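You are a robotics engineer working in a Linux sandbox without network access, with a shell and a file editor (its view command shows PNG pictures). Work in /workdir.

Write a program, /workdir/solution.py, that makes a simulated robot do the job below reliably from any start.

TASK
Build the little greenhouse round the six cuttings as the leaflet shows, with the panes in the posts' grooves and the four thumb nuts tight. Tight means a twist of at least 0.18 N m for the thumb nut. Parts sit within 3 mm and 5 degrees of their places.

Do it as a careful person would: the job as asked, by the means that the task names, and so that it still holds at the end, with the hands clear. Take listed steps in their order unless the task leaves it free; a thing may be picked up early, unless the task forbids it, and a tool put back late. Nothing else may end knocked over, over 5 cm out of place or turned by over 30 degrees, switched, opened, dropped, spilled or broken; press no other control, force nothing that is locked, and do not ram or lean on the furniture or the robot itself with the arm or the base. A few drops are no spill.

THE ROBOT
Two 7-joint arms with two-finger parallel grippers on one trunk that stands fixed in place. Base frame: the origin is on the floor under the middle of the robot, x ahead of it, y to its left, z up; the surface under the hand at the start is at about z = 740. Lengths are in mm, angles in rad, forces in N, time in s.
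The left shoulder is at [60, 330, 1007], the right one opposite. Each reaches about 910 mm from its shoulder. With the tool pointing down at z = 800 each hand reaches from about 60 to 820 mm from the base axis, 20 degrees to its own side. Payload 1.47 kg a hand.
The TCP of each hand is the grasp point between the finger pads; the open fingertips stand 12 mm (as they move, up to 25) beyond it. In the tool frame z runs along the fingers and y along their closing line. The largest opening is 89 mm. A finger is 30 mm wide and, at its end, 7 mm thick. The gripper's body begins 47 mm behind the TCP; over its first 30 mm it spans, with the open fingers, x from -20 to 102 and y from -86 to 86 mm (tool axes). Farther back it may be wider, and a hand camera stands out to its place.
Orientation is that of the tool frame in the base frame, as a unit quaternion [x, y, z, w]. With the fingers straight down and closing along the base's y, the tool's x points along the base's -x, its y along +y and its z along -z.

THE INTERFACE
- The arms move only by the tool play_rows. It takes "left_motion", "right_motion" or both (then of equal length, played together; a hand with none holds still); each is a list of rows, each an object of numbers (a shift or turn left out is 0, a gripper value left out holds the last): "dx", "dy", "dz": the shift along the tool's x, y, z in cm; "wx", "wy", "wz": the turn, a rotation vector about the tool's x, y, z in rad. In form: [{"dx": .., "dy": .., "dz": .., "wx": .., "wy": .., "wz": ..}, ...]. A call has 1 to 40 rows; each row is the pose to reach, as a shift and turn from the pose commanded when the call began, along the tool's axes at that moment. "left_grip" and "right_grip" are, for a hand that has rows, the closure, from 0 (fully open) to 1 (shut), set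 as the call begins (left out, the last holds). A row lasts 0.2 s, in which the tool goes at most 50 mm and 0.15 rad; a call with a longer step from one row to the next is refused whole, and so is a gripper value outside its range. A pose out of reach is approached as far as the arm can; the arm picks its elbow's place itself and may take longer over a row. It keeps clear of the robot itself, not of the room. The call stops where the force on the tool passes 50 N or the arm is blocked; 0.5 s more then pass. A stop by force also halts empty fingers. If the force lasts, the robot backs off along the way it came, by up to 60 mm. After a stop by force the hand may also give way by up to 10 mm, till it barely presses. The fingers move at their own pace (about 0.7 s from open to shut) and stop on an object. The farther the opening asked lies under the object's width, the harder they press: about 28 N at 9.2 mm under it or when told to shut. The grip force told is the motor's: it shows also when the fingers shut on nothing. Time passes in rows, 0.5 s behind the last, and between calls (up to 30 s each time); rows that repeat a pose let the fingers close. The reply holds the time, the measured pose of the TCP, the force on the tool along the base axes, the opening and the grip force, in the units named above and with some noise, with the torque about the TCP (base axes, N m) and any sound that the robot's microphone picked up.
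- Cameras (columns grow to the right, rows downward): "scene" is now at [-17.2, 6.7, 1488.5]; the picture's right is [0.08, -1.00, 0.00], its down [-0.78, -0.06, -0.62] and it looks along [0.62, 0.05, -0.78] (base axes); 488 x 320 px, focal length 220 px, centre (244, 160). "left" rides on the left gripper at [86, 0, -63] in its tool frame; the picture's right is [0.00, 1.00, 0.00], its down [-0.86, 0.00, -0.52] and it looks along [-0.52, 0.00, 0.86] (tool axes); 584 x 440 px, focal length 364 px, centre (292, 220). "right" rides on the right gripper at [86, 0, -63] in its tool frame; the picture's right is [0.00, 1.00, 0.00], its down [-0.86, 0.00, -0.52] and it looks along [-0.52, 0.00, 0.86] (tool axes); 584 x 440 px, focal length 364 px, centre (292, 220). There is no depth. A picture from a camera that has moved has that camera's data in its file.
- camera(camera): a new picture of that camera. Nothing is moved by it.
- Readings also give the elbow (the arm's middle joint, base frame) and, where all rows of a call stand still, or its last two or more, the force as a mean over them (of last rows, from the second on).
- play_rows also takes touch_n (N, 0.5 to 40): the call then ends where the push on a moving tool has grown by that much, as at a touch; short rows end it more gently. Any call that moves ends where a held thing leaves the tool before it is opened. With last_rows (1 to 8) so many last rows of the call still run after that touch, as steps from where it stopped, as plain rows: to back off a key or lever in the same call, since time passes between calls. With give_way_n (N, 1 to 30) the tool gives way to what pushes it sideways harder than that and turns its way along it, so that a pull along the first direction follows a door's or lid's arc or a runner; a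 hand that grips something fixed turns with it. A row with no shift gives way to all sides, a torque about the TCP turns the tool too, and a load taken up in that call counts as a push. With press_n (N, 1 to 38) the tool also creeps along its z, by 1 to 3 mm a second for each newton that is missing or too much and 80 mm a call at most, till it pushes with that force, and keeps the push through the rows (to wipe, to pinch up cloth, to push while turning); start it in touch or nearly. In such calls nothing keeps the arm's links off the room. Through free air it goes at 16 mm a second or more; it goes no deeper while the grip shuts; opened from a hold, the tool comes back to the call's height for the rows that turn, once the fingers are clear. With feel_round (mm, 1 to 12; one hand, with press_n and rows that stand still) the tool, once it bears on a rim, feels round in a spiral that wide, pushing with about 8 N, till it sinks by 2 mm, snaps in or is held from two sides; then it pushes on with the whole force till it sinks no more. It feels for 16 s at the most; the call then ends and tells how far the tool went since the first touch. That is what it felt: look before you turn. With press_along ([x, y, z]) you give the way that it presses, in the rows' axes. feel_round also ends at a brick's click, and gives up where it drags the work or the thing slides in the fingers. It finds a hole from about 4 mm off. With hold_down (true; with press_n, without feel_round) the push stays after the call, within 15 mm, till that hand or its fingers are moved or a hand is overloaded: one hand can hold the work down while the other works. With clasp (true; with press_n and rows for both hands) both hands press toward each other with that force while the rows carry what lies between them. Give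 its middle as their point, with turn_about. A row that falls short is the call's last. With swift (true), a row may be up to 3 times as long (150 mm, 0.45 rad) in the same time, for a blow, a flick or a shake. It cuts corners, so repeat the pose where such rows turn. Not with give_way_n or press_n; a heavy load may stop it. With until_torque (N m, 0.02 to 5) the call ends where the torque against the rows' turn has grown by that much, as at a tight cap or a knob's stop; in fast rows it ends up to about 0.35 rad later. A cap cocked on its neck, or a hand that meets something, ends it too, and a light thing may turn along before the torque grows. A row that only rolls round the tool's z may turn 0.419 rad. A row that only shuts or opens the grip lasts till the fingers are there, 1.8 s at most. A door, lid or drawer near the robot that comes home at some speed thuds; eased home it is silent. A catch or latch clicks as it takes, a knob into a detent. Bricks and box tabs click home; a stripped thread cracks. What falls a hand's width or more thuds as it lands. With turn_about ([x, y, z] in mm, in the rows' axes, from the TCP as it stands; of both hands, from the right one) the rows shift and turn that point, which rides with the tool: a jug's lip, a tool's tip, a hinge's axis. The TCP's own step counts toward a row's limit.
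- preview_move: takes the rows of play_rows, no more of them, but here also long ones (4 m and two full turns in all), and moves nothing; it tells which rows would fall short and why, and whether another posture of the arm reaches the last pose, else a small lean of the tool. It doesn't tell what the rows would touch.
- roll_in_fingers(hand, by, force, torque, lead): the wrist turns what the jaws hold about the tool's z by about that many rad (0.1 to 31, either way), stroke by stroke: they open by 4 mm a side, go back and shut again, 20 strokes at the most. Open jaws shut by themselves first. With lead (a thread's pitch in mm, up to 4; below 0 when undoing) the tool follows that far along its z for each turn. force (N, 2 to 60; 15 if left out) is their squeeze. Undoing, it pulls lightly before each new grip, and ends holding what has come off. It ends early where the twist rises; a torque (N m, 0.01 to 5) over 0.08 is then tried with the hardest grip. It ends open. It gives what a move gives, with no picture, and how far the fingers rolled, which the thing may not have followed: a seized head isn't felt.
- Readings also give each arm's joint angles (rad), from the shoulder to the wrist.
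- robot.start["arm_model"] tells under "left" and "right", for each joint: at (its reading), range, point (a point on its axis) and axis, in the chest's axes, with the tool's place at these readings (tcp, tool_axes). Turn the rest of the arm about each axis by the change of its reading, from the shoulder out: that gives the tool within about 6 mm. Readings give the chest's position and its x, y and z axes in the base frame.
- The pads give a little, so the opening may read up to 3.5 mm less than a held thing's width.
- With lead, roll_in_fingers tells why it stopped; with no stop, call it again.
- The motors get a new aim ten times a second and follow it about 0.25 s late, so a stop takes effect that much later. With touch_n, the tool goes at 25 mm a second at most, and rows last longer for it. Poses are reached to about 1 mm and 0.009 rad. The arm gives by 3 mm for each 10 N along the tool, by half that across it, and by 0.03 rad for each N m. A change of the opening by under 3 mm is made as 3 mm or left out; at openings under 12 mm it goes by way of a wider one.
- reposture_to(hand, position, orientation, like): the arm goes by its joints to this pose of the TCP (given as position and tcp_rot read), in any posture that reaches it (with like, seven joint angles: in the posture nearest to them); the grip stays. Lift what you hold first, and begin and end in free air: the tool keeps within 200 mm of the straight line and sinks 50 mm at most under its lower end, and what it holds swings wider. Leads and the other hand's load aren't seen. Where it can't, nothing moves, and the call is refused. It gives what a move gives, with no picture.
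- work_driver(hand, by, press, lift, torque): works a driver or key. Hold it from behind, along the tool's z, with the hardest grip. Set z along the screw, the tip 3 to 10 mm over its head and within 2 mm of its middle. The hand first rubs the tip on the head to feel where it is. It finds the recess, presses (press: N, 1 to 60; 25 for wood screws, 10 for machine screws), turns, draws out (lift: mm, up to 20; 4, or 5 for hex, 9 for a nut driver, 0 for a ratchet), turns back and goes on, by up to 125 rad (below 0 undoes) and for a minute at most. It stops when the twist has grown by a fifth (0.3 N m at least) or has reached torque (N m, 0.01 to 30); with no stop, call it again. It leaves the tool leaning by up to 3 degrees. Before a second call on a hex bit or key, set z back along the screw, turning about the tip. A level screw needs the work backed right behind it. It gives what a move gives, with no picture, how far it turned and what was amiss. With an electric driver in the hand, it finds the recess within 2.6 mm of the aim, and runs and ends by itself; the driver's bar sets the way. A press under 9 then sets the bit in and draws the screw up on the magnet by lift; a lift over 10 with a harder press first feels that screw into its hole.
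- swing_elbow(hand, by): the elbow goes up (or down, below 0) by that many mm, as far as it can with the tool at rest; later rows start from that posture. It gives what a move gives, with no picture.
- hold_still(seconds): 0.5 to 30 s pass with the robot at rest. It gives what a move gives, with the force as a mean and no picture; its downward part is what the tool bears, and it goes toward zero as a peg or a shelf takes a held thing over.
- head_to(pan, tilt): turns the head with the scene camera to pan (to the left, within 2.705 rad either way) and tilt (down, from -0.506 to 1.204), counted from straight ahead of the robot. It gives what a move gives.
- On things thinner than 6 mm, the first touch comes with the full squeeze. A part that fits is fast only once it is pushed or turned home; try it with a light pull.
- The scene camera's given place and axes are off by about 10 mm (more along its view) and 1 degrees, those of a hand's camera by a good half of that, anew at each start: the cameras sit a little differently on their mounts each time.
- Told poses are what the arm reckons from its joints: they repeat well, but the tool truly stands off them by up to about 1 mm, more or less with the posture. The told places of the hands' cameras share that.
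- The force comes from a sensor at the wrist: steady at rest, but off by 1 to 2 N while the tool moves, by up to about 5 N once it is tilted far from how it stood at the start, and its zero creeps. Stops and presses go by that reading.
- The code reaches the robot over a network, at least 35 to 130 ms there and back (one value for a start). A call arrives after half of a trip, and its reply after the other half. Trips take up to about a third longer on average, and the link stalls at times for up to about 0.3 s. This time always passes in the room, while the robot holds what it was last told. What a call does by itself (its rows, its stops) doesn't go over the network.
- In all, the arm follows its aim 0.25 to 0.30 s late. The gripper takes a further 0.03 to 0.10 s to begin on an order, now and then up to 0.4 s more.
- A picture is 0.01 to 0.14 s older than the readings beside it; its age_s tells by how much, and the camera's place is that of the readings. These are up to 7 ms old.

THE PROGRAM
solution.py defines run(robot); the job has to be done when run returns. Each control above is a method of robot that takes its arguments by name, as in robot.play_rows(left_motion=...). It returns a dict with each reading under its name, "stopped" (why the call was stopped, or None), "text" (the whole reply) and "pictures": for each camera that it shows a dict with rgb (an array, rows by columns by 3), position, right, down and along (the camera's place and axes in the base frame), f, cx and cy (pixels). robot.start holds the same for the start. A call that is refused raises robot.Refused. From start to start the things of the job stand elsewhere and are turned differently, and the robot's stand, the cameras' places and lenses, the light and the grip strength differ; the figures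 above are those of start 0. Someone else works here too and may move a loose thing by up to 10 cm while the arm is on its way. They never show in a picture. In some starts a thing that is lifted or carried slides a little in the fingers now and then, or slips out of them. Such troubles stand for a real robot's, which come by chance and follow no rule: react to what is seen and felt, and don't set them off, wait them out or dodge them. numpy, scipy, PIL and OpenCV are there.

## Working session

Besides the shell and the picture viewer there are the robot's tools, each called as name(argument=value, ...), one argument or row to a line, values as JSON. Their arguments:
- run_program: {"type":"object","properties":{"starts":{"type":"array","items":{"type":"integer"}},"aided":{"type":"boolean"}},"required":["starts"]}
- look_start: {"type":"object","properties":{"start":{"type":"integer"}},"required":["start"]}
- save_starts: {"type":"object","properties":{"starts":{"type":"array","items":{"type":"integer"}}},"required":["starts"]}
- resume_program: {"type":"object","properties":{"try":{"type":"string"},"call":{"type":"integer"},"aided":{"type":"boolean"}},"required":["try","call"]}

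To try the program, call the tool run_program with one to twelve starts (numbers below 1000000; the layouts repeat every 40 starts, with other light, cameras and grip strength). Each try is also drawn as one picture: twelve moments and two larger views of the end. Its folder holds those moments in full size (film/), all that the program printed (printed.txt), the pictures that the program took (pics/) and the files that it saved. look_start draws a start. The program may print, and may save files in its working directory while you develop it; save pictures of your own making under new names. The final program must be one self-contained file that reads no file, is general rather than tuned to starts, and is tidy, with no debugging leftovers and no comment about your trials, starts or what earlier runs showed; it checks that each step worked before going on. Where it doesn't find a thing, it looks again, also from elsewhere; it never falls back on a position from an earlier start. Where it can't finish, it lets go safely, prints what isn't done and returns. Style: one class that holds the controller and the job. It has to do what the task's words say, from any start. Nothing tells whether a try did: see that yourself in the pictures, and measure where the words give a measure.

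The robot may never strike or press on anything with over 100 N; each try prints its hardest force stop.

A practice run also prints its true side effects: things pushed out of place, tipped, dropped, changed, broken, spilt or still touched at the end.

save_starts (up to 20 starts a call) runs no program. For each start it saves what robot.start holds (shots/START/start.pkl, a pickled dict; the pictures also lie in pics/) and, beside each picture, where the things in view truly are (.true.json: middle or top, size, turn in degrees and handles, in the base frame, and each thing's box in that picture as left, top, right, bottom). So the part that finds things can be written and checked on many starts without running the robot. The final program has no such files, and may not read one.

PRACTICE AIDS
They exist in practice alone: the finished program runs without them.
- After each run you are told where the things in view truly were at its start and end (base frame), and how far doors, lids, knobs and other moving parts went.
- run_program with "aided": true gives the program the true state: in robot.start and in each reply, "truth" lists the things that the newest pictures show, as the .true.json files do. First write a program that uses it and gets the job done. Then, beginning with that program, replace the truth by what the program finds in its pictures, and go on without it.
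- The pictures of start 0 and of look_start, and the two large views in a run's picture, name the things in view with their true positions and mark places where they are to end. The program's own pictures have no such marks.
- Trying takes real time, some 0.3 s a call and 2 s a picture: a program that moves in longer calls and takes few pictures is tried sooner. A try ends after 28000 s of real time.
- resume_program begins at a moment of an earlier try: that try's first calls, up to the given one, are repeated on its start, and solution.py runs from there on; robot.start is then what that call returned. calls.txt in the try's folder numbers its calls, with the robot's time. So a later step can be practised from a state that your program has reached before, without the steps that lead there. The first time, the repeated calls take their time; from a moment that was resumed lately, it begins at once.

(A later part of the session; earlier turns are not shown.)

```bash
cd /workdir && cat src/a_geo.py src/b_parts.py
```

```text
"""Builds the little greenhouse round the six cuttings, in the leaflet's order.

Poses are 4x4 matrices in the robot's base frame; lengths are in mm and angles in degrees.
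Every part has its origin in the middle of its underside, with z up.
"""
import itertools
from types import SimpleNamespace

import cv2
import numpy as np
from numpy.linalg import inv, norm
from scipy.optimize import least_squares
from scipy.spatial.transform import Rotation


# ---------------------------------------------------------------- poses

def at(x=0.0, y=0.0, z=0.0):
    T = np.eye(4)
    T[:3, 3] = x, y, z
    return T


def step(shift, turn):
    """The pose of a shift and a rotation vector in rad."""
    T = at(*shift)
    T[:3, :3] = cv2.Rodrigues(np.array(turn, float))[0]
    return T


def rot(axis, angle):
    return step((0, 0, 0), np.radians(angle) * np.eye(3)['xyz'.index(axis)])


def turn_of(T):
    return Rotation.from_matrix(T[:3, :3]).as_rotvec()


def carry(T, points):
    return np.asarray(points, float) @ T[:3, :3].T + T[:3, 3]


def unit(v):
    return v / np.maximum(norm(v, axis=-1, keepdims=True), 1e-9)


def dot(a, b):
    return (a * b).sum(-1)


def bearing(v):
    return np.degrees(np.arctan2(v[1], v[0]))


def wrap(angle, period=360.0):
    return (angle + period / 2) % period - period / 2


def tilt_of(T):
    return np.degrees(np.arccos(np.clip(T[2, 2], -1, 1)))


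def apart(A, B):
    return norm(A[:3, 3] - B[:3, 3])


def swing_twist(T):
    """Splits an orientation into a level rotation vector (rad) that follows a turn about z."""
    z = T[:3, 2]
    swing = unit(np.array([-z[1], z[0], 0.0])) * np.radians(tilt_of(T))
    return swing, bearing((step((0, 0, 0), -swing) @ T)[:, 0])


def about(point, T):
    """The motion T made about a point instead of the origin."""
    return at(*point) @ T @ at(*np.negative(point))


def levelled(T, z):
    """The upright pose at height z that is nearest to T."""
    return at(T[0, 3], T[1, 3], z) @ rot('z', swing_twist(T)[1])


# ---------------------------------------------------------------- solids, as sets of boxes

def solid(*spans):
    """Boxes from (x0, x1, y0, y1, z0, z1); each has the rows middle, three axes, half sizes."""
    spans = np.array(spans, float).reshape(-1, 3, 2)
    boxes = np.tile(np.eye(5, 3, -1), (len(spans), 1, 1))
    boxes[:, 0] = spans.mean(2)
    boxes[:, 4] = abs(spans[..., 1] - spans[..., 0]) / 2
    return boxes


def block(hx, hy, z0, z1, x=0.0, y=0.0):
    return x - hx, x + hx, y - hy, y + hy, z0, z1


def moved(T, boxes):
    """The boxes carried by one pose, or by each of a stack of poses."""
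    T = np.reshape(T, (-1, 4, 4))
    out = np.tile(boxes, (len(T), 1, 1, 1))
    out[:, :, :4] = np.einsum('nij,mkj->nmki', T[:, :3, :3], boxes[:, :4])
    out[:, :, 0] += T[:, None, :3, 3]
    return out.reshape(-1, 5, 3)


def joined(*solids):
    return np.concatenate([solid(), *solids])


def extents(boxes):
    return np.einsum('nki,nk->ni', abs(boxes[:, 1:4]), boxes[:, 4])


def gaps(first, second, enough=30.0):
    """How far each box of the first solid is from the second, up to enough; below 0 where they overlap."""
    least = np.full(len(first), float(enough))
    spare = abs(first[:, None, 0] - second[:, 0]) - extents(first)[:, None] - extents(second)
    i, j = np.nonzero(spare.max(2) < enough)
    if len(i):
        a, b = first[i], second[j]
        crossed = np.cross(a[:, 1:4, None], b[:, None, 1:4]).reshape(-1, 9, 3)
        axes = unit(np.concatenate([a[:, 1:4], b[:, 1:4], crossed], 1))
        spread = sum(dot(abs(axes @ s[:, 1:4].transpose(0, 2, 1)), s[:, None, 4]) for s in (a, b))
        between = abs(dot(axes, (a[:, 0] - b[:, 0])[:, None])) - spread
        np.minimum.at(least, i, np.where(norm(axes, axis=2) > 0.5, between, -np.inf).max(1))
    return least


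def gap(first, second, enough=30.0):
    return gaps(first, second, enough).min()


def shrunk(boxes, by):
    return np.concatenate([boxes[:, :4], np.maximum(boxes[:, 4:] - by, 0)], 1)


def hidden(eye, points, boxes, swell):
    """Which points lie behind the swollen boxes as seen from the eye."""
    start = np.einsum('mki,mi->mk', boxes[:, 1:4], eye - boxes[:, 0])
    way = np.einsum('mki,ni->nmk', boxes[:, 1:4], points - eye) + 1e-9
    half = np.maximum(boxes[:, 4] + swell, 0.1)
    a, b = (-half - start) / way, (half - start) / way
    enter, leave = np.minimum(a, b).max(2), np.maximum(a, b).min(2)
    return ((enter < leave) & (enter < 1) & (leave > 0)).any(1)


# ---------------------------------------------------------------- the robot

SIDES = {'left': 1, 'right': -1}
SHOULDERS = {hand: np.array([60.0, 330.0 * side, 1007.0]) for hand, side in SIDES.items()}
UPPER_ARM, FOREARM, FOREARM_KINK = 297.7, 351.2, np.radians(12.75)
WRIST_OFFSET, WRIST_TO_TCP = 76.0, 247.0
OPEN = 88.7
DOWN = np.diag([1.0, -1.0, -1.0, 1.0])       # fingers down, with the hand's camera on the far side
SLANT = 31.15
LENS = at(86.2, 0, -63.3) @ rot('y', -SLANT) @ rot('z', 90)       # a hand's camera in the tool's frame
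REST_POSTURE = np.radians([-30, -32, 0, 127, 0, 84, -32]).tolist()
NADIR = rot('z', -90) @ DOWN                 # a camera that looks down, with the far side on top


def fingertip(opening):
    """How far the fingers end beyond the TCP."""
    return np.interp(opening, [0, 13, 27, 45, 67, OPEN], [24.5, 25.3, 25.0, 23.6, 19.7, 12.3])


def fingers(opening):
    tip, y = fingertip(opening), opening / 2
    marks, thick = np.maximum(tip - np.array([0, 13.5, 42, 51, 55, 61, 67, 80]), -50), (7, 12.5, 15.5, 19, 25, 32, 42)
    return solid(*[(-15, 15, side * y, side * (y + thick[k]), marks[k + 1], marks[k])
                   for side in (1, -1) for k in range(7)])


def gripper(opening):
    return joined(fingers(opening), solid(
        block(16, 58 + 28 * opening / OPEN, -115, -47), block(27, 52, -80, -47),
        block(37, 52, -150, -80), block(50, 54, -290, -150),
        (-60, -30, -20, 20, -120, -80), (73, 105, -17, 17, -90, -48), (30, 90, -12, 12, -150, -85)))


def arm_state(hand, poses):
    """Spare reach, wrist bend (below 0 if flipped) and wrist roll of an arm with its elbow up."""
    poses = np.reshape(poses, (-1, 4, 4))
    z = poses[:, :3, 2]
    flange = poses[:, :3, 3] - WRIST_TO_TCP * z - SHOULDERS[hand]
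    outward = unit(flange - dot(flange, z)[:, None] * z)
    spare = UPPER_ARM + FOREARM - norm(flange - WRIST_OFFSET * outward, axis=1)
    for _ in range(3):
        wrist = flange - WRIST_OFFSET * outward
        span, line = norm(wrist, axis=1, keepdims=True), unit(wrist)
        up = unit([0, 0, 1] - line[:, 2:] * line)
        cosine = (FOREARM ** 2 + span ** 2 - UPPER_ARM ** 2) / (2 * FOREARM * span)
        dip = np.arccos(np.clip(cosine, -1, 1)) + FOREARM_KINK
        forearm = line * np.cos(dip) - up * np.sin(dip)
        outward = unit(forearm - dot(forearm, z)[:, None] * z)
    inside = -up * np.cos(dip) - line * np.sin(dip)
    bend = np.degrees(np.arccos(dot(forearm, z)))
    bend[dot(inside, z) < -0.25 * np.sin(np.radians(bend))] *= -1
    roll = np.degrees(np.arctan2(dot(np.cross(poses[:, :3, 0], outward), z), dot(poses[:, :3, 0], outward)))
    return spare, bend, roll


def strain(hand, poses):
    """How awkward each pose is for the arm; infinite at or near a joint's limit."""
    spare, bend, roll = arm_state(hand, poses)
    within = (spare > 5) & (spare < 450) & (bend > 22) & (bend < 158) & (abs(roll) < 145)
    lean = np.degrees(np.arccos(np.clip(-np.reshape(poses, (-1, 16))[:, 10], -1, 1)))
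    cramped = np.maximum(0, np.maximum(35 - spare, (spare - 340) / 2))
    return np.where(within, (cramped / 30) ** 2 + (roll / 120) ** 4 + (lean / 25) ** 2, np.inf)


def reaches(hand, poses):
    return bool(np.isfinite(strain(hand, poses)).all())


def glide(hand, A, B, stride, turn, roll):
    """Poses from A to B: straight, and turning the way round that keeps the wrist in its range."""
    swings, headings = [], []
    for T, near in ((A, roll), (B, None)):
        swing, heading = swing_twist(T @ DOWN)
        near = arm_state(hand, T)[2][0] if near is None else near
        near += bearing(T[:3, 3] - SHOULDERS[hand])
        swings.append(swing)
        headings.append(near + wrap(heading - near))
    angle = np.hypot(np.degrees(norm(swings[1] - swings[0])), headings[1] - headings[0])
    count = max(1, int(np.ceil(max(apart(A, B) / stride, angle / turn))))
    return np.array([step(A[:3, 3] * (1 - t) + B[:3, 3] * t, swings[0] * (1 - t) + swings[1] * t)
                     @ rot('z', headings[0] * (1 - t) + headings[1] * t) @ DOWN
                     for t in np.arange(1, count + 1) / count])


# ---------------------------------------------------------------- the parts

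BOARD_Z, TABLE_Z = 749.0, 740.0
BOARD_CHROMA = (-0.13, -0.06)
LEAFLET_LEAN, LEAFLET_HEIGHT = 20.0, 235.0
UP = np.array([0.0, 0.0, 1.0])
CORNERS = [(75, 103), (75, -103), (-75, 103), (-75, -103)]
POCKETS = [(x, y) for x in (31, -31) for y in (0, 58, -58)]
POT_HEIGHT, HOLDER_TOP = 40.0, 22.0
POCKET_FLOOR, POST_FLOOR, BASE_TOP, WALL_TOP, ROD_TIP = 14.0, 17.0, 22.0, 117.0, 138.0


def furniture(low, high):
    """The board between two corners and the table, with room left for whatever stands beside the board."""
    beside = [(low[0], high[0], rim + way * far, rim + way * 500, TABLE_Z, TABLE_Z + height)
              for way, rim in ((-1, low[1]), (1, high[1])) for far, height in ((58, 9), (98, 61), (122, 101))]
    return solid((low[0], high[0], low[1], high[1], 0, BOARD_Z), (200, 1500, -1500, 1500, 0, TABLE_Z), *beside)


def edge(a, b, face, other, radius=0.0, spacing=4.0):
    """Samples of a straight edge: point, direction, its two faces' normals, radius if round, and a mark."""
    a, b = np.array(a, float), np.array(b, float)
    count = max(1, round(norm(b - a) / spacing))
    t = (np.arange(count)[:, None] + 0.5) / count
    return np.c_[a + (b - a) * t, np.tile([*unit(b - a), *face, *other, radius, 0], (count, 1))]


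def vivid(*edges):
    """Marks edges whose part is brighter or redder than what lies beside it."""
    return np.c_[np.vstack(edges)[:, :13], np.ones(sum(map(len, edges)))]


def carried(T, edges):
    """The edges of a part that has the pose T."""
    ways = (edges[:, 3:12].reshape(-1, 3, 3) @ T[:3, :3].T).reshape(-1, 9)
    return np.c_[carry(T, edges[:, :3]), ways, edges[:, 12:]]


def outline(corners, z, face=UP, spacing=4.0, flare=0.0):
    """The edges round a level face; corners run anticlockwise round a solid, clockwise round a hole."""
    rows = []
    for (xa, ya), (xb, yb) in zip(corners, np.roll(corners, -1, 0)):
        wall = unit(np.array([yb - ya, xa - xb, 0.0])) - flare * UP
        rows.append(edge((xa, ya, z), (xb, yb, z), face, wall, spacing=spacing))
    return np.vstack(rows)


def oblong(hx, hy, x=0.0, y=0.0):
    return np.array([(-hx, -hy), (hx, -hy), (hx, hy), (-hx, hy)]) + (x, y)


def ring(radius, count, x=0.0, y=0.0):
    """A polygon whose sides touch the circle."""
    angle = np.arange(count) * 2 * np.pi / count
    return np.c_[np.cos(angle), np.sin(angle)] * radius / np.cos(np.pi / count) + (x, y)


def flanks(a, b, radius, spacing, face=(0, 0, 0), other=(0, 0, 0)):
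    """Both outlines of a round bar from a to b."""
    return np.vstack([edge(a, b, face, other, side * radius, spacing) for side in (1, -1)])


def uprights(hx, hy, z0, z1, spacing):
    return np.vstack([edge((sx * hx, sy * hy, z0), (sx * hx, sy * hy, z1), (sx, 0, 0), (0, sy, 0), spacing=spacing)
                      for sx in (1, -1) for sy in (1, -1)])


def skin(corners, profile, pieces=1):
    """Patches (middle, outward area) of the surface that an outline sweeps along a profile of (scale, z)."""
    corners = np.vstack([np.linspace(a, b, pieces, endpoint=False) for a, b in zip(corners, np.roll(corners, -1, 0))])
    grid = np.array([np.c_[scale * corners, np.full(len(corners), z)] for scale, z in profile])
    a, b, c, d = grid[:-1], np.roll(grid[:-1], -1, 1), np.roll(grid[1:], -1, 1), grid[1:]
    return np.concatenate([(a + b + c + d) / 4, np.cross(c - a, d - b) / 2], 2).reshape(-1, 6)


def base_edges():
    rows = [outline(oblong(96, 124), BASE_TOP, spacing=5)]
    rows += [outline(oblong(20.4, 20.4, x, y)[::-1], BASE_TOP, spacing=8) for x, y in POCKETS]
    for x, y in CORNERS:
        rows.append(outline(oblong(12.7, 12.7, x, y)[::-1], BASE_TOP, spacing=8))
        rows.append(flanks((x, y, BASE_TOP + 10), (x, y, ROD_TIP - 2), 3.0, 8))
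    return np.vstack(rows)


def post_edges():
    top = [(-12, -12), (12, -12), (12, -2.4), (6.5, -2.4), (6.5, 2.4), (12, 2.4), (12, 12),
           (2.4, 12), (2.4, 6.5), (-2.4, 6.5), (-2.4, 12), (-12, 12)]
    rows = [vivid(outline(top, 100, spacing=2.5), outline(ring(3.75, 10)[::-1], 100)),
            outline(oblong(12, 12), 0, -UP), uprights(12, 12, 2, 98, 8)]
    for lip in (2.4, -2.4):
        rows.append(edge((12, lip, 2), (12, lip, 98), (1, 0, 0), (1, 0, 0), spacing=12))
        rows.append(edge((lip, 12, 2), (lip, 12, 98), (0, 1, 0), (0, 1, 0), spacing=12))
    return np.vstack(rows)


def rounded(half, corner):
    """A square with rounded corners and sides that bulge a little."""
    side = half - 0.25
    points = np.outer(1j ** np.arange(4), [half, side + (half - corner) * 1j, (side - 0.29 * corner) * (1 + 1j),
                                           half - corner + side * 1j]).ravel()
    return np.c_[points.real, points.imag]


def pot_edges():
    rim = rounded(23.1, 5.5)
    inner = outline(0.93 * rim[::-1], POT_HEIGHT)
    inner[:, 9:12] = UP + 1e-3 * inner[:, 9:12]
    rows = [outline(rim, POT_HEIGHT), inner, outline(rounded(17.5, 3.7), 0, -UP, flare=0.12)]
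    for x, y in itertools.product((1, -1), repeat=2):
        rows.append(flanks((13.9 * x, 13.9 * y, 3), (17.7 * x, 17.7 * y, 34), 3.7, 4, (x, 0, -0.12), (0, y, -0.12)))
    return vivid(*rows)


def pot_skins():
    rim = 23 * np.array([(1, -0.88), (1, 0), (1, 0.88), (0.88, 1), (0, 1), (-0.88, 1)])
    rim = np.vstack([rim, -rim])
    wall = [(0, 0), (0.4, 0), (0.65, 0), (0.76, 0), (0.79, 5), (0.84, 15), (0.9, 26), (0.95, 36), (1, 40), (0.91, 40)]
    return {'clay': skin(rim, wall, 2), 'soil': skin(rim, [(0.91, 40), (0.75, 40), (0.45, 40), (0, 40)], 2)}


def pane_edges(half):
    return vivid(*[edge((2 - half, side * 1.5, 94), (half - 2, side * 1.5, 94), UP, (0, side, 0), spacing=6)
                   for side in (1, -1)], uprights(half, 1.5, 4, 90, 6))


def holder_edges(half):
    """The two pairs of blocks between which a pane stands on the board."""
    return vivid(*[outline(oblong(8, 4, x * half, y), HOLDER_TOP, spacing=3) for x in (2 / 3, -2 / 3) for y in (6, -6)])


def rod_edges():
    """The end of a rod that stands out of the roof, with the origin at its tip."""
    return np.vstack([flanks((0, 0, -11), (0, 0, -1), 3.0, 1.0), outline(ring(3.0, 12), 0)])


def roof_edges():
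    rows = [outline(oblong(90, 118), 10, spacing=6), outline(oblong(34, 8), 32, spacing=5)]
    rows += [outline(oblong(60, 38.2, 0, y)[::-1], 10, spacing=7) for y in (49, -49)]
    rows += [outline(ring(4.1, 10, x, y)[::-1], 10) for x, y in CORNERS]
    return np.vstack(rows)


def nut_edges():
    return np.vstack([outline(ring(13.2, 24), 13), vivid(outline(ring(3.1, 10)[::-1], 13)),
                      outline(ring(13.2, 24), 3, -UP), flanks((0, 0, 3), (0, 0, 13), 13.2, 3.5)])


def finger_edges():
    """The outlines of the open fingers, in the tool's frame."""
    rows = []
    for side in (1, -1):
        pad, back = side * OPEN / 2, side * (OPEN / 2 + 7.7)
        rows += [edge((-10, pad, 10.7), (11, pad, 10.7), (0, -side, 0), UP, spacing=2),
                 edge((-14.4, pad, 7), (-14.4, pad, -7), (0, -side, 0), (-1, 0, 0), spacing=1.5),
                 edge((15, back, -3), (15, back, 9), (1, 0, 0), (0, side, 0), spacing=1.5),
                 edge((15, pad + 3 * side, 10.7), (15, pad + 6 * side, 10.7), (1, 0, 0), UP, spacing=0.75)]
    return np.vstack(rows)


def grip(point, side, lean, width, cost=0.0, depth=12.0, shift=0.0, skew=np.eye(4)):
    """A way to hold a part: the tool turned to a side and leaning, its tips a depth beyond the point.

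    The tool may come at the part askew, and the closing pads then turn it square.
    """
    tool = at(*point) @ rot('z', side) @ rot('y', -lean) @ DOWN @ at(x=shift, z=depth - fingertip(width))
    return SimpleNamespace(tool=about(point, skew) @ tool, in_hand=inv(tool), width=width, lean=lean, cost=cost,
                           square=np.allclose(skew, np.eye(4)))


def pot_grips():
    sides, top = range(0, 360, 90), (0, 0, POT_HEIGHT)
    square = itertools.product(sides, range(-80, 81, 5), (18, 9))
    askew = itertools.product(sides, range(0, 66, 5), (0, 12, -12, 22, -22, 30, -30),
                              ((11, 0), (11, 12), (11, -12), (7, 6), (7, -6)))
    return ([grip(top, side, lean, 46.0, (18 - depth) / 10, depth) for side, lean, depth in square]
            + [grip(top, side, lean, 46.0, 12.5 - depth + (turn / 12) ** 2 + abs(shift) / 6, depth, shift, rot('z', turn))
               for side, lean, turn, (depth, shift) in askew if turn or shift])


def post_grips():
    return [grip((0, 0, 76), side, lean, 24.0, (12 - depth) / 6, depth) for side in range(0, 360, 90)
            for lean in range(-90, 91, 5) for depth in ((12, 4, -1) if abs(lean) > 35 else (12,))]


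def sees_end(half, in_hand):
    """Whether the hand's camera sees the face of one end of a pane that is held so."""
    side = np.sign(in_hand[0, 0])
    to_camera = inv(LENS) @ in_hand
    end = carry(to_camera, [(side * half, 0, 0), (side * half, 0, 94)])
    return (end[:, 1] > -0.5 * end[:, 2]).all() and side * inv(to_camera)[0, 3] > half + 12


def pane_grips(half):
    grips = []
    for side, lean, slant in itertools.product((0, 180), range(-10, 41, 5), (0, 5, -5, 10, -10, 16, -16, 21, -21)):
        depth = 20 if abs(slant) <= 5 else 14 if abs(slant) <= 10 else 9
        for offset in range(-30, int(half) - 15, 10):
            point = (offset * (1 - side / 90), 0, 94 + 12 - depth)
            grips.append(grip(point, side, lean, 3.0, (slant / 5) ** 2 + (offset / 35) ** 2, skew=rot('x', slant)))
            grips[-1].cost += 0 if sees_end(half, grips[-1].in_hand) else 8
    return grips


def roof_grips():
    return [grip((0, 0, 25 + 15 * np.sin(np.radians(abs(lean)))), side, lean, *((16.0, 0.0), (68.0, 1.0))[side // 90 % 2])
            for side in range(0, 360, 90) for lean in range(-30, 31, 5)]


def nut_grips():
    holds = [(6, 0), (6, 7), (6, -7), (3, 0), (3, 7), (3, -7)]
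    return [grip((0, 0, 8), side, lean, 26.5, abs(lean) / 10 + abs(shift) / 7 + (6 - depth) / 3, depth, shift)
            for side in range(0, 360, 15) for lean in (0, 5, 10, 15, 20, 30, 45, -10, -20, -30, -45)
            for depth, shift in holds + [(0, 0), (0, 7), (0, -7), (3, 11), (3, -11)] * (abs(lean) > 20)]


def kind(name, top, edges, boxes, **more):
    """A sort of part with its top face's height, its edges and its solid; also

    seats: where its sort belongs on the base; turns: those that leave it the same;
    entry and above: how far over its seat it may first touch, and is clear of its neighbours;
    signs, enough: the edges by which it is found on the board, and the support that they need;
    colour, skins: its colour as a whole and patch by patch; grips: the ways to hold it;
    play: how far it may shift and turn in the fingers, as far as its edges tell, along and about the tool's axes;
    stands: tilts, each with a cost, from which it falls upright; lying: its pose on one side.
    """
    usual = dict(signs=edges, enough=0.45, hover=4, stands=[], play=(1.5, 0.5, 4, 0.7, 5, 0.7))
    return SimpleNamespace(name=name, top=top, edges=edges, solid=solid(*boxes), **{**usual, **more})


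def pane_kind(name, half, seats):
    return kind(name, 94, pane_edges(half), [block(half, 1.5, 0, 94)], seats=seats, turns=(0, 180), entry=95, above=127,
                hover=9, enough=0.3, signs=np.vstack([pane_edges(half), holder_edges(half)]), grips=pane_grips(half),
                play=(0.01, 0.5, 0.01, 0.5, 0.01, 0.5))


BASE = kind('base', BASE_TOP, base_edges(),
            [block(96, 124, 0, BASE_TOP)] + [block(3, 3, BASE_TOP, ROD_TIP, x, y) for x, y in CORNERS])
POT = kind('cutting', POT_HEIGHT, pot_edges(),
           [block(19.8, 19.8, 0, 20), block(23, 23, 20, POT_HEIGHT), block(13, 13, POT_HEIGHT, 84)],
           seats=[at(x, y, POCKET_FLOOR) for x, y in POCKETS], turns=range(0, 360, 90),
           entry=BASE_TOP - POCKET_FLOOR, above=60, grips=pot_grips(), enough=0.36,
           colour='pot', skins=pot_skins(),
           play=(1.5, 0.5, 4, 4, 5, 3), lying=at(-35, 0, 17.4) @ rot('y', 82.5),
           stands=[(about((17, 0, 0), rot('y', 10)) @ rot('z', side), 2) for side in range(0, 360, 90)])
POST = kind('post', 100, post_edges(), [block(12, 12, 0, 100)],
            seats=[at(x, y, POST_FLOOR) @ rot('z', turn) for (x, y), turn in zip(CORNERS, (180, 90, -90, 0))],
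            turns=(0,), entry=ROD_TIP - POST_FLOOR, above=ROD_TIP - POST_FLOOR + 14, grips=post_grips(), colour='white',
            lying=at(-50, 0, 12) @ rot('y', 90),
            skins={'white': skin(oblong(12, 12), [(0, 0), *((1, z) for z in range(0, 101, 10)), (0, 100)], 4)})
SHORT_PANE = pane_kind('short pane', 67.5, [at(0, y, BASE_TOP) for y in (103, -103)])
LONG_PANE = pane_kind('long pane', 95.5, [at(x, 0, BASE_TOP) @ rot('z', 90) for x in (75, -75)])
ROOF = kind('roof', 10, roof_edges(), [block(90, 118, 0, 10), block(34, 8, 10, 32)], seats=[at(z=WALL_TOP)],
            turns=(0, 180), entry=ROD_TIP - WALL_TOP, above=ROD_TIP - WALL_TOP + 14, grips=roof_grips(),
            play=(2, 0.5, 3, 2, 4, 1))
NUT = kind('thumb nut', 13, nut_edges(), [block(12.5, 12.5, 0, 13)],
           seats=[at(x, y, WALL_TOP + 10) for x, y in CORNERS], turns=range(0, 360, 15), entry=11, above=26,
           grips=nut_grips(), play=(0.3, 0.3, 3, 0.3, 2, 0.3), colour='brass',
           stands=[(about((13.2, 0, 0), rot('y', tilt)) @ at(z=-2) @ rot('z', side), tilt / 10)
                   for side in range(0, 360, 15) for tilt in (20, 35)],
           skins={'brass': skin(ring(13.2, 20), [(0.2, 0), (0.5, 0), (0.5, 3), (0.8, 3), (1, 3), (1, 6), (1, 10),
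                                                 (1, 13), (0.8, 13), (0.5, 13), (0.2, 13)])})
PANES = (SHORT_PANE, LONG_PANE)
STEPS = (POT, POST, SHORT_PANE, LONG_PANE, ROOF, NUT)
ROD_EDGES, FINGER_EDGES = rod_edges(), finger_edges()
RIB_GRIPS = [grip((x, y, POCKET_FLOOR + 2 + 15 * np.sin(np.radians(lean))), side + turn, lean, width, cost, 0)
             for places, side, width, cost in (([(0, 0), (0, 58), (0, -58)], 90, 21.2, 0),
                                               (list(itertools.product((31, -31), (29, -29))), 0, 17.2, 1))
             for x, y in places for turn in (0, 180) for lean in (0, 5)]
HANDLE_GRIPS = [grip((0, 0, WALL_TOP + 25 + 15 * np.sin(np.radians(abs(lean)))), side, lean, 16.0)
                for side in (0, 180) for lean in range(-35, 36, 5)]
BACK_OFF, LIFT, RELEASE = 55.0, 32.0, 5.5
NUT_TORQUE = 0.28
ENTERED = {'cutting': 4.5, 'post': 6.0, 'short pane': 8.0, 'long pane': 8.0, 'roof': 6.0, 'thumb nut': 0.0}
ROUND = [(1, 0), (1, 1), (0, 1), (-1, 1), (-1, 0), (-1, -1), (0, -1), (1, -1), (1, 0), (0, 0), (0, 0)]
FLOORS = (0, 22, 44, 66, 96, 127)
JIGGLES = [(0, 0), (0, 0), (2, 0), (0, 1.5), (1, 0.5), (0, 2.5), (3, 0)]
PROBES = [(0, 0), (0, 0), (1, 0), (-1, 0), (0, 1), (0, -1), (2, 0), (-2, 0), (1, 1), (-1, -1), (1, -1), (-1, 1)]
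```

```bash
cd /workdir && cat src/c_sight.py
```

```text
# ---------------------------------------------------------------- pictures

def make_view(picture, mount, balance=1.0):
    """A picture with its camera's pose, its gradients and the fingers that stand in it."""
    told = at(*picture['position'])
    axes = np.array([picture['right'], picture['down'], picture['along']]).T
    told[:3, :3] = Rotation.from_matrix(axes).as_matrix()
    image = cv2.GaussianBlur(np.asarray(picture['rgb'], np.float32), (0, 0), 0.7) * np.float32(balance)
    return SimpleNamespace(image=image, told=told, pose=told @ mount, f=float(picture['f']), fingers=solid(),
                           centre=np.array([picture['cx'], picture['cy']]) - 0.5, slopes=slopes(image))


def slopes(image):
    return [cv2.Sobel(image, cv2.CV_32F, dx, 1 - dx, scale=0.125) for dx in (1, 0)]


def project(view, points):
    """Pixels and depths of points."""
    q = (points - view.pose[:3, 3]) @ view.pose[:3, :3]
    depth = np.maximum(q[..., 2], 1.0)
    return q[..., :2] / depth[..., None] * view.f + view.centre, depth


def in_frame(view, pixels, border=3):
    return ((pixels > border) & (pixels < np.array(view.image.shape[1::-1]) - 1 - border)).all(-1)


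def sample(image, pixels):
    pixels = np.asarray(pixels, np.float32)
    return cv2.remap(image, pixels[..., 0], pixels[..., 1], cv2.INTER_LINEAR)


def facing(eye, edges, T):
    """Edge samples as seen from the eye: places, directions, ways out of the part, and which show."""
    sight = unit(carry(inv(T), eye) - edges[:, :3])
    along, face, other, radius = edges[:, 3:6], edges[:, 6:9], edges[:, 9:12], edges[:, 12:13]
    flank = unit(np.cross(along, sight)) * radius
    shown = np.where(radius[:, 0] == 0, np.maximum(dot(face, sight), dot(other, sight)) > 0.03,
                     np.minimum(dot(face, flank), dot(other, flank)) >= 0)
    out = np.where(radius == 0, np.cross(along, face) * np.sign(dot(np.cross(along, face), other))[:, None], flank)
    out = np.where((radius == 0) & (dot(face, sight)[:, None] < 0), face, out)
    turn = T[:3, :3].T
    return carry(T, edges[:, :3] + flank), along @ turn, out @ turn, shown & (abs(dot(along, sight)) < 0.99)


def find_edges(view, edges, T, blockers, reach):
    """For the edge samples in sight: where the picture has edges within reach px across them."""
    eye = view.pose[:3, 3]
    points, along, out, shown = facing(eye, edges, T)
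    pixels, depth = project(view, points)
    shown &= in_frame(view, pixels) & (depth > 25)
    shown[shown] = ~hidden(eye, points[shown], joined(blockers, view.fingers), 1.2)
    if not shown.any():
        return None
    points, pixels = points[shown], pixels[shown]
    along, out = (unit(project(view, points + 0.1 * way[shown])[0] - pixels) for way in (along, out))
    across = along[:, ::-1] * (-1, 1)
    across[dot(across, out) < 0] *= -1
    offsets = np.arange(-reach - 0.5, reach + 0.6, 0.5)
    grid = pixels[:, None] + across[:, None] * offsets[:, None]
    gx, gy = (sum(sample(g, grid + k * along[:, None]) for k in (-1, 0, 1)) / 3 for g in view.slopes)
    rise, drift = (gx * way[:, None, :1] + gy * way[:, None, 1:] for way in (across, along))
    steep = norm(rise, axis=2)
    fits = (edges[shown, 13:] == 0) | (rise.sum(2) < 0) | (rise[..., 0] < rise[..., 1] - 0.1 * steep)
    fits &= (steep > 2.0) & (steep > 1.5 * norm(drift, axis=2))
    a, b, c = steep[:, :-2], steep[:, 1:-1], steep[:, 2:]
    where = offsets[1:-1] + 0.25 * (a - c) / np.minimum(a - 2 * b + c, -1e-6)
    return SimpleNamespace(view=view, local=carry(inv(T), points), across=across, shown=shown,
                           found=dot(pixels, across)[:, None] + where,
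                           strength=(fits[:, 1:-1] & (b > a) & (b >= c)) * b / (b + 5.0))


def fit(views, edges, T, slack, blockers, reaches_px=(8, 5, 3, 2), prior=None):
    """The pose near T at which the edges lie on the pictures' edges, and the share of them that do.

    slack is how far the pose may be from the prior, along (mm) and about (degrees) its own axes.
    """
    prior = T if prior is None else prior
    stiffness = np.diag(1 / (np.array(slack) * np.repeat([1, np.pi / 180], 3)) ** 2)
    hits = total = 0
    for reach in reaches_px:
        sights = [s for s in (find_edges(view, edges, T, blockers, reach) for view in views) if s]
        for scale in np.linspace(0.5, 0.25, 4) * reach:
            off = inv(prior) @ T
            normal, pull = stiffness.copy(), stiffness @ np.r_[off[:3, 3], turn_of(off)]
            hits = total = 0
            for s in sights:
                pixels, depth = project(s.view, carry(T, s.local))
                misses = dot(pixels, s.across)[:, None] - s.found
                weights = s.strength / (1 + (misses / scale) ** 2) ** 2
                best = np.arange(len(misses)), weights.argmax(1)
                miss, weight = misses[best], weights[best]
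                rate = np.c_[s.across * s.view.f, -dot(s.across, pixels - s.view.centre)] / depth[:, None]
                rate = rate @ s.view.pose[:3, :3].T @ T[:3, :3]
                rate = np.c_[rate, np.cross(s.local, rate)]
                normal += rate.T @ (rate * weight[:, None])
                pull += rate.T @ (weight * miss)
                hits += (s.strength[best] * (abs(miss) < 1.0)).sum()
                total += len(miss)
            change = -np.linalg.solve(normal, pull)
            T = T @ step(change[:3], change[3:])
    return T, hits / max(total, 20)


def fit_seated(views, sort, goal, blockers):
    """The pose of a part that is in or just over its place, and its support."""
    slack = (0.5, 0.5, 4, 1, 1, 3) if sort is NUT else (1.5, 1.5, 4, 3, 3, 5)
    fits = [fit(views, sort.edges, goal @ at(z=z), slack, blockers, (5, 3, 2)) for z in (0, 4, 8, 12)]
    return max(fits, key=lambda found: found[1] - 0.005 * apart(found[0], goal))


def sits(off):
    """Whether a part that is off its place by this pose counts as seated."""
    return norm(off[:3, 3]) < 2.8 and np.degrees(norm(turn_of(off))) < 4


def fit_held(view, sort, in_hand, slack):
    """The pose in the tool's frame at which a held part shows best, if it has slid or turned or not."""
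    edges, fits = carried(in_hand, sort.edges), []
    down = -view.tool[2, :3]
    for drop, turn in itertools.product((0, 4, 8) if slack[2] > 1 else (0,), (0, 5, -5) if slack[4] > 2 else (0,)):
        start = view.tool @ at(*(drop * down)) @ rot('y', turn)
        T, support = fit([view], edges, start, slack, solid(), (8, 5, 3, 2), view.tool)
        fits.append((support * (0.93 if drop or turn else 1), inv(view.tool) @ T @ in_hand))
    return max(fits, key=lambda found: found[0])[::-1]


def pane_end(tool, sort, in_hand):
    """The bottom and the top corner of the held pane's end by the camera, and the way out of that end."""
    side = np.sign(in_hand[0, 0])
    corners = [(side * (sort.solid[0, 4, 0] + rim), 0, z) for rim, z in ((0, 1), (1, sort.top))]
    return carry(tool @ in_hand, corners), side * (tool @ in_hand)[:3, 0]


def fit_pane_end(view, sort, in_hand):
    """The pose in the tool's frame at which both corners of a held pane's end show best over the plain board."""
    corners, out = pane_end(at(), sort, in_hand)
    patch = np.array([along * out + across * in_hand[:3, 1] for along in (0.25, 0.5, 0.75, 1) for across in (-0.7, 0, 0.7)])
    points = np.array([corner + way * size * patch for corner, size in zip(corners, (2.0, 1.0)) for way in (-1, 1)])
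    slides = np.array(list(itertools.product(np.arange(-2, 2.1, 0.5), np.arange(-1, 9.1, 0.5), np.arange(-9, 9.1, 0.2))))
    turns = Rotation.from_euler('y', slides[:, 2:], degrees=True).as_matrix()
    shifts = slides[:, :1] * out - slides[:, 1:2] * in_hand[:3, 2]
    pixels = project(view, carry(view.tool, points.reshape(-1, 3) @ turns.transpose(0, 2, 1) + shifts[:, None]))[0]
    shades = sample(np.log(view.image[..., :2].sum(2) + 16), pixels).reshape(len(slides), 2, 2, -1).mean(3)
    steps = (shades[..., 0] - shades[..., 1]) * in_frame(view, pixels, 1).all(1)[:, None]
    steps = steps / np.maximum(steps.max(0), 0.03)
    best = np.argmax(steps.sum(1) - 0.02 * ((slides / (1, 3, 2.5)) ** 2).sum(1))
    return at(*shifts[best]) @ rot('y', slides[best, 2]) @ in_hand, steps[best].min()


def chroma(image):
    """Log ratios of red to green and of green to blue."""
    logs = np.log(image + 8.0)
    return logs[..., 0] - logs[..., 1], logs[..., 1] - logs[..., 2]


def white_balance(views, base):
    """Gains for red, green and blue that give the board round the base its own colour."""
    points = carry(base, [(x, y, 0) for x in range(-180, 140, 10) for y in range(-220, 221, 10) if abs(y) > 140 or x < -110])
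    colours = []
    for view in views:
        pixels = project(view, points)[0]
        colours.append(sample(view.image, pixels[None])[0, in_frame(view, pixels)])
    red, yellow = np.median(chroma(np.vstack(colours)), axis=1) - BOARD_CHROMA
    return np.exp(1.08 * np.array([-red, 0, yellow], np.float32))


def plan_view(view, image, corner, size, pitch):
    """The image laid on a level plane: row i and column j lie at corner + pitch * (i, j, 0)."""
    camera = np.array([[view.f, 0, view.centre[0]], [0, view.f, view.centre[1]], [0, 0, 1]])
    plane = np.array([[0, pitch, 0], [pitch, 0, 0], corner - view.pose[:3, 3]]).T
    return cv2.warpPerspective(image, camera @ view.pose[:3, :3].T @ plane, (int(size[1]), int(size[0])),
                               flags=cv2.INTER_LINEAR | cv2.WARP_INVERSE_MAP)


def clear_mask(view, boxes=solid()):
    """1 where the picture is covered neither by the hand's own fingers nor by the boxes."""
    mask = np.ones(view.image.shape[:2], np.float32)
    signs = np.array(list(itertools.product((1, -1), repeat=3)))
    for box in joined(view.fingers, boxes):
        pixels, depth = project(view, box[0] + (signs * (box[4] + 2)) @ box[1:4])
        if depth.max() > 20:
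            cv2.fillConvexPoly(mask, cv2.convexHull(np.clip(pixels, -5000, 5000).astype(np.int32)), 0)
    return mask


def match_top(views, edges, z, low, high, turns, pitch):
    """How well the level edges fit at each turn and each place between low and high."""
    size = np.ceil((np.array(high) - low) / pitch)
    corner = np.array([*low, z])
    field, cover = 0, 0
    for view in views:
        gx, gy = slopes(plan_view(view, view.image, corner, size, pitch))
        seen = cv2.erode(plan_view(view, clear_mask(view), corner, size, pitch), np.ones((5, 5))) > 0.99
        field = field + seen * ((gy + 1j * gx) ** 2).sum(2) / ((gx ** 2 + gy ** 2).sum(2) + 60)
        cover = cover + seen
    field = field / np.maximum(cover, min(len(views), 2))
    field = [cv2.GaussianBlur(part.astype(np.float32), (0, 0), 0.8) for part in (field.real, field.imag)]
    points, along = edges[:, 0] + 1j * edges[:, 1], edges[:, 3] + 1j * edges[:, 4]
    half = int(abs(points).max() / pitch) + 2
    scores = []
    for turn in np.exp(1j * np.radians(turns)):
        kernel = np.zeros((2 * half + 1,) * 2, complex)
        cells = np.round(points * turn / pitch)
        np.add.at(kernel, (cells.real.astype(int) + half, cells.imag.astype(int) + half), -(along * turn) ** 2)
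        scores.append(sum(cv2.filter2D(f, -1, k / len(points), borderType=cv2.BORDER_CONSTANT)
                          for f, k in zip(field, (kernel.real, kernel.imag))))
    return np.array(scores)


def peaks(score, count, radius):
    """The highest cells of a map that lie at least radius cells apart."""
    score = score.astype(np.float32)
    for _ in range(count):
        i, j = np.unravel_index(score.argmax(), score.shape)
        if score[i, j] <= 0:
            return
        yield i, j
        cv2.circle(score, (int(j), int(i)), int(radius), 0, -1)


def top_guesses(views, edges, low, high, turns, pitch, count):
    """Upright poses on the board at which the outlines of the part's upward faces show best."""
    level = edges[(edges[:, 8] == 1) & (edges[:, 5] == 0)]
    scores = sum(match_top(views, level[level[:, 2] == z], BOARD_Z + z, low, high, turns, pitch)
                 * np.mean(level[:, 2] == z) for z in np.unique(level[:, 2]))
    return [at(low[0] + i * pitch, low[1] + j * pitch, BOARD_Z) @ rot('z', turns[scores[:, i, j].argmax()])
            for i, j in peaks(scores.max(0), count, 20 / pitch)]


def colour_mask(view, colour):
    """How much each pixel looks like that colour, from 0 to 1, with a half where it can't be told."""
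    red, yellow = chroma(view.image)
    pot, white = np.minimum(red - 0.2, red - yellow + 0.03), np.minimum(red + 0.05, 0.12 - np.maximum(red, yellow))
    like = {'board': lambda: np.minimum(-0.02 - red, 0.06 - yellow),
            'pot': lambda: pot,
            'clay': lambda: np.minimum(red - 0.25, red - yellow - 0.08),
            'soil': lambda: np.maximum(np.minimum(pot, 0.1 - red + yellow), np.minimum(white, 0)),
            'brass': lambda: np.where(view.image[..., 1] > 245, 0, np.minimum(yellow - red - 0.3, yellow - 0.45)),
            'white': lambda: white}[colour]()
    return np.clip(0.5 + 10 * like, 0, 1).astype(np.float32)


def colour_map(views, colour, corner, size, pitch, known=solid()):
    """The share of the views that show the colour at each place of a level plane, known things aside."""
    total = cover = 0
    for view in views:
        clear = clear_mask(view, known)
        total = total + plan_view(view, colour_mask(view, colour) * clear, corner, size, pitch)
        cover = cover + plan_view(view, clear, corner, size, pitch)
    return total / np.maximum(cover, 1)


def colour_guesses(views, sort, low, high, known, floors=(0,)):
    """Places between low and high, on one of the floors, with a spot of the part's colour and size that isn't known."""
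    width, pitch, scores = 2 * sort.solid[0, 4, 0], 2.0, []
    corners = [np.array([*low, BOARD_Z + floor + 0.4 * width]) for floor in floors]
    for corner in corners:
        share = colour_map(views, sort.colour, corner, np.ceil((np.array(high) - low) / pitch), pitch, known)
        near, far = (cv2.GaussianBlur(share, (0, 0), width * spread / pitch) for spread in (0.25, 0.8))
        scores.append(near - far - 0.15)
    places = [corners[np.argmax([score[i, j] for score in scores])] + (i * pitch, j * pitch, 0)
              for i, j in peaks(np.max(scores, 0), 12, 1.3 * width / pitch)]
    return [place for place in places if seeing(views, place)]


def evidence(views, sort, known):
    """For each view and each colour of the part: 1 where the picture has it, -1 where not, 0 where unknown."""
    return [(view, patches, cv2.GaussianBlur((2 * colour_mask(view, colour) - 1) * clear_mask(view, known), (0, 0), 1.5))
            for view in views for colour, patches in sort.skins.items()]


def coverage(signs, turns, places):
    """For each pose: the area of the part that has the right colour less the rest, and the area in sight."""
    score = area = 0
    for view, patches, sign in signs:
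        points, normals = (np.float32(patches[:, k:k + 3] @ turns.transpose(0, 2, 1)) for k in (0, 3))
        points += places[:, None]
        shown = np.maximum(0, np.einsum('hni,hi->hn', normals, unit(view.pose[:3, 3] - places)))
        values = sample(sign, project(view, points)[0])
        score, area = score + dot(shown, values), area + dot(shown, values != 0)
    return score, area


def likeness(signs, T):
    """How well the part's colours show in that pose, from -1 to 1."""
    score, area = coverage(signs, T[None, :3, :3], T[None, :3, 3])
    return score[0] / max(area[0], 100)


def tumble_guesses(signs, sort, place, random):
    """Poses near the place, turned any way, in which the part covers its colours best."""
    middle = sort.top / 2 * UP

    def rate(turns, places):
        return coverage(signs, turns.as_matrix(), places - turns.apply(middle))[0]

    turns, places = Rotation.random(1500, random_state=random), place + random.normal(0, max(12, sort.top / 5), (1500, 3)) * (1, 1, 0.7)
    place = places[np.argsort(-rate(turns, places))[:20]].mean(0)
    places = place + random.normal(0, 3, (1500, 3))
    for spread in (3.0, 2.0, 1.5, 1.0, 0.6, 0.3, 0.0):
        axes, order, leaders = turns.apply(UP), np.argsort(-rate(turns, places)), []
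        while len(order) and len(leaders) < 10:
            leaders.append(order[0])
            order = order[axes[order] @ axes[order[0]] < 0.8]
        again = np.repeat(leaders, 60 if spread else 1)
        jolt = spread * (np.arange(len(again)) % 60 > 0)[:, None]
        turns = Rotation.from_rotvec(0.07 * jolt * random.normal(size=(len(again), 3))) * turns[again]
        places = places[again] + jolt * random.normal(size=(len(again), 3))
    return [step(p, w) @ at(*-middle) for p, w in zip(places[:3], turns[:3].as_rotvec())]


def fit_tumbled(views, sort, place, known, blockers, random):
    """The pose of a part near the place that may lie any way, and how well it shows."""
    signs, fits = evidence(views, sort, known), []
    for T in tumble_guesses(signs, sort, place, random):
        T, support = fit(views, sort.edges, T, (2, 2, 2, 5, 5, 5), blockers, (6, 4, 3, 2))
        fits.append((T, support, likeness(signs, T)))
    return max(fits, key=lambda found: found[1] + found[2])


def spot_base(view):
    """Rough places of the base in the scene picture: wooden oblongs with the blue board round them."""
    corner, pitch = np.array([300.0, -600.0, BOARD_Z + 12]), 4.0
    warm = plan_view(view, sum(chroma(view.image)), corner, (175, 300), pitch)
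    wood, blue = (np.clip(0.5 + 8 * (way * (warm - np.median(warm)) - 0.12), 0, 1) for way in (1, -1))
    inner, outer = (62, 48), (82, 68)
    share = np.prod(inner) / np.prod(outer)
    border = (cv2.blur(blue, outer) - share * cv2.blur(blue, inner)) / (1 - share)
    return [at(corner[0] + i * pitch, corner[1] + j * pitch, BOARD_Z)
            for i, j in peaks(cv2.blur(wood, inner) * border - 0.12, 2, 50)]


def solve_mount(views, sightings):
    """The camera's offset on its mount, from several sightings of the base and from the open fingers.

    Also gives the base's pose and how well the sightings agree, in mm.
    """
    marks = np.array([(x, y, z) for x, y in CORNERS for z in (BASE_TOP, 80)])
    tips = np.array([(0, OPEN / 2, 8), (0, -OPEN / 2, 8)])
    in_camera = [carry(inv(view.pose) @ T, marks) for view, T in zip(views, sightings)]
    first = levelled(sightings[0], BOARD_Z)
    slack = np.array([7, 7, 7, 0.012, 0.012, 0.012, 100, 100, 0.7, 0.002, 0.002, 1])

    def misses(x, tips_seen):
        mount, places = step(x[:3], x[3:6]), carry(first @ step(x[6:9], x[9:]), marks)
        rows = [np.ravel(carry(view.told @ mount, q) - places) / 1.5 for view, q in zip(views, in_camera)]
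        if tips_seen is not None:
            rows.append(np.ravel(carry(LENS @ mount, tips_seen) - tips) / 0.05)
        return np.concatenate([x / slack] + rows)

    best = least_squares(misses, np.zeros(12), x_scale=slack, loss='soft_l1', args=(None,))
    lens = LENS @ step(best.x[:3], best.x[3:6])
    from_tool = [SimpleNamespace(**{**vars(view), 'pose': lens, 'fingers': solid()}) for view in views]
    T, support = fit(from_tool, FINGER_EDGES, at(), (1, 1, 1, 0.3, 0.3, 0.3), solid(), (8, 6, 3, 2))
    if support > 0.5:
        best = least_squares(misses, best.x, x_scale=slack, args=(carry(inv(lens) @ T, tips),))
    return step(best.x[:3], best.x[3:6]), first @ step(best.x[6:9], best.x[9:]), 1.5 * best.fun[12:].std()


def seeing(views, point, count=5):
    """The nearest views that have the point in clear sight."""
    def clear(view):
        return in_frame(view, project(view, point)[0], 20) and not hidden(view.pose[:3, 3], point[None], view.fingers, 6)[0]
    return sorted(filter(clear, views), key=lambda view: norm(view.pose[:3, 3] - point))[:count]


def fit_part(views, sort, T, blockers, upright):
    """Fits a part that stands on the board, or one that may lie any way."""
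    slack = (6, 6, 0.7, 0.3, 0.3, 10) if upright else (6, 6, 6, 15, 15, 15)
    return fit(seeing(views, carry(T, sort.top / 2 * UP)), sort.signs, T, slack, blockers, (5, 3, 2))


def standing(views, sort, low, high, known, blockers):
    """Poses and support of all between low and high that looks like that sort of part standing upright."""
    count = len(sort.seats) + 4
    if sort is POT or sort is NUT:
        guesses = []
        for place in colour_guesses(views, sort, low, high, known):
            near, turns = seeing(views, place), range(0, 90, 6) if sort is POT else [0]
            guesses += [T for T in top_guesses(near, sort.signs, place[:2] - 45, place[:2] + 45, turns, 1.0, 2)
                        if norm(T[:2, 3] - place[:2]) < 20]
    elif sort is POST:
        guesses = [T @ rot('z', turn) for T in top_guesses(views, sort.signs, low, high, range(0, 90, 8), 1.0, count)
                   for turn in range(0, 360, 90)]
    else:
        guesses = top_guesses(views, sort.signs, low, high, range(0, 180, 2), 2.0, count)
    return sorted((fit_part(views, sort, T, blockers, True) for T in guesses), key=lambda found: -found[1])


def survey_board(views, base):
    """The board's lowest and highest corner, and the solid that the leaflet behind the base takes up."""
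    pitch, corner = 4.0, base[:3, 3] - (400, 700, 0)
    share = colour_map(views, 'board', corner, (200, 350), pitch)
    blue = cv2.morphologyEx((share > 0.5).astype(np.uint8), cv2.MORPH_OPEN, np.ones((5, 5)))
    labels = cv2.connectedComponents(blue, connectivity=4)[1]
    board = labels == np.bincount(labels[50:150, 100:250].ravel())[1:].argmax() + 1
    rows, columns = (np.nonzero(board.sum(axis) > 15)[0] for axis in (1, 0))
    low, high = (corner[:2] + pitch * np.array([rows[k], columns[k]]) for k in (0, -1))
    foot = 125 + np.argmax(share[127:, 150:200].mean(1) < 0.4)
    strip = np.nonzero(board[foot + 5:foot + 12].mean(0) > 0.5)[0]
    right, left = strip[strip < 175].max(initial=100), strip[strip > 175].min(initial=250)
    leaning = at(corner[0] + pitch * foot, corner[1], BOARD_Z) @ rot('y', LEAFLET_LEAN)
    return low, high, moved(leaning, solid((-2, 150, pitch * right, pitch * left, -20, LEAFLET_HEIGHT)))
```

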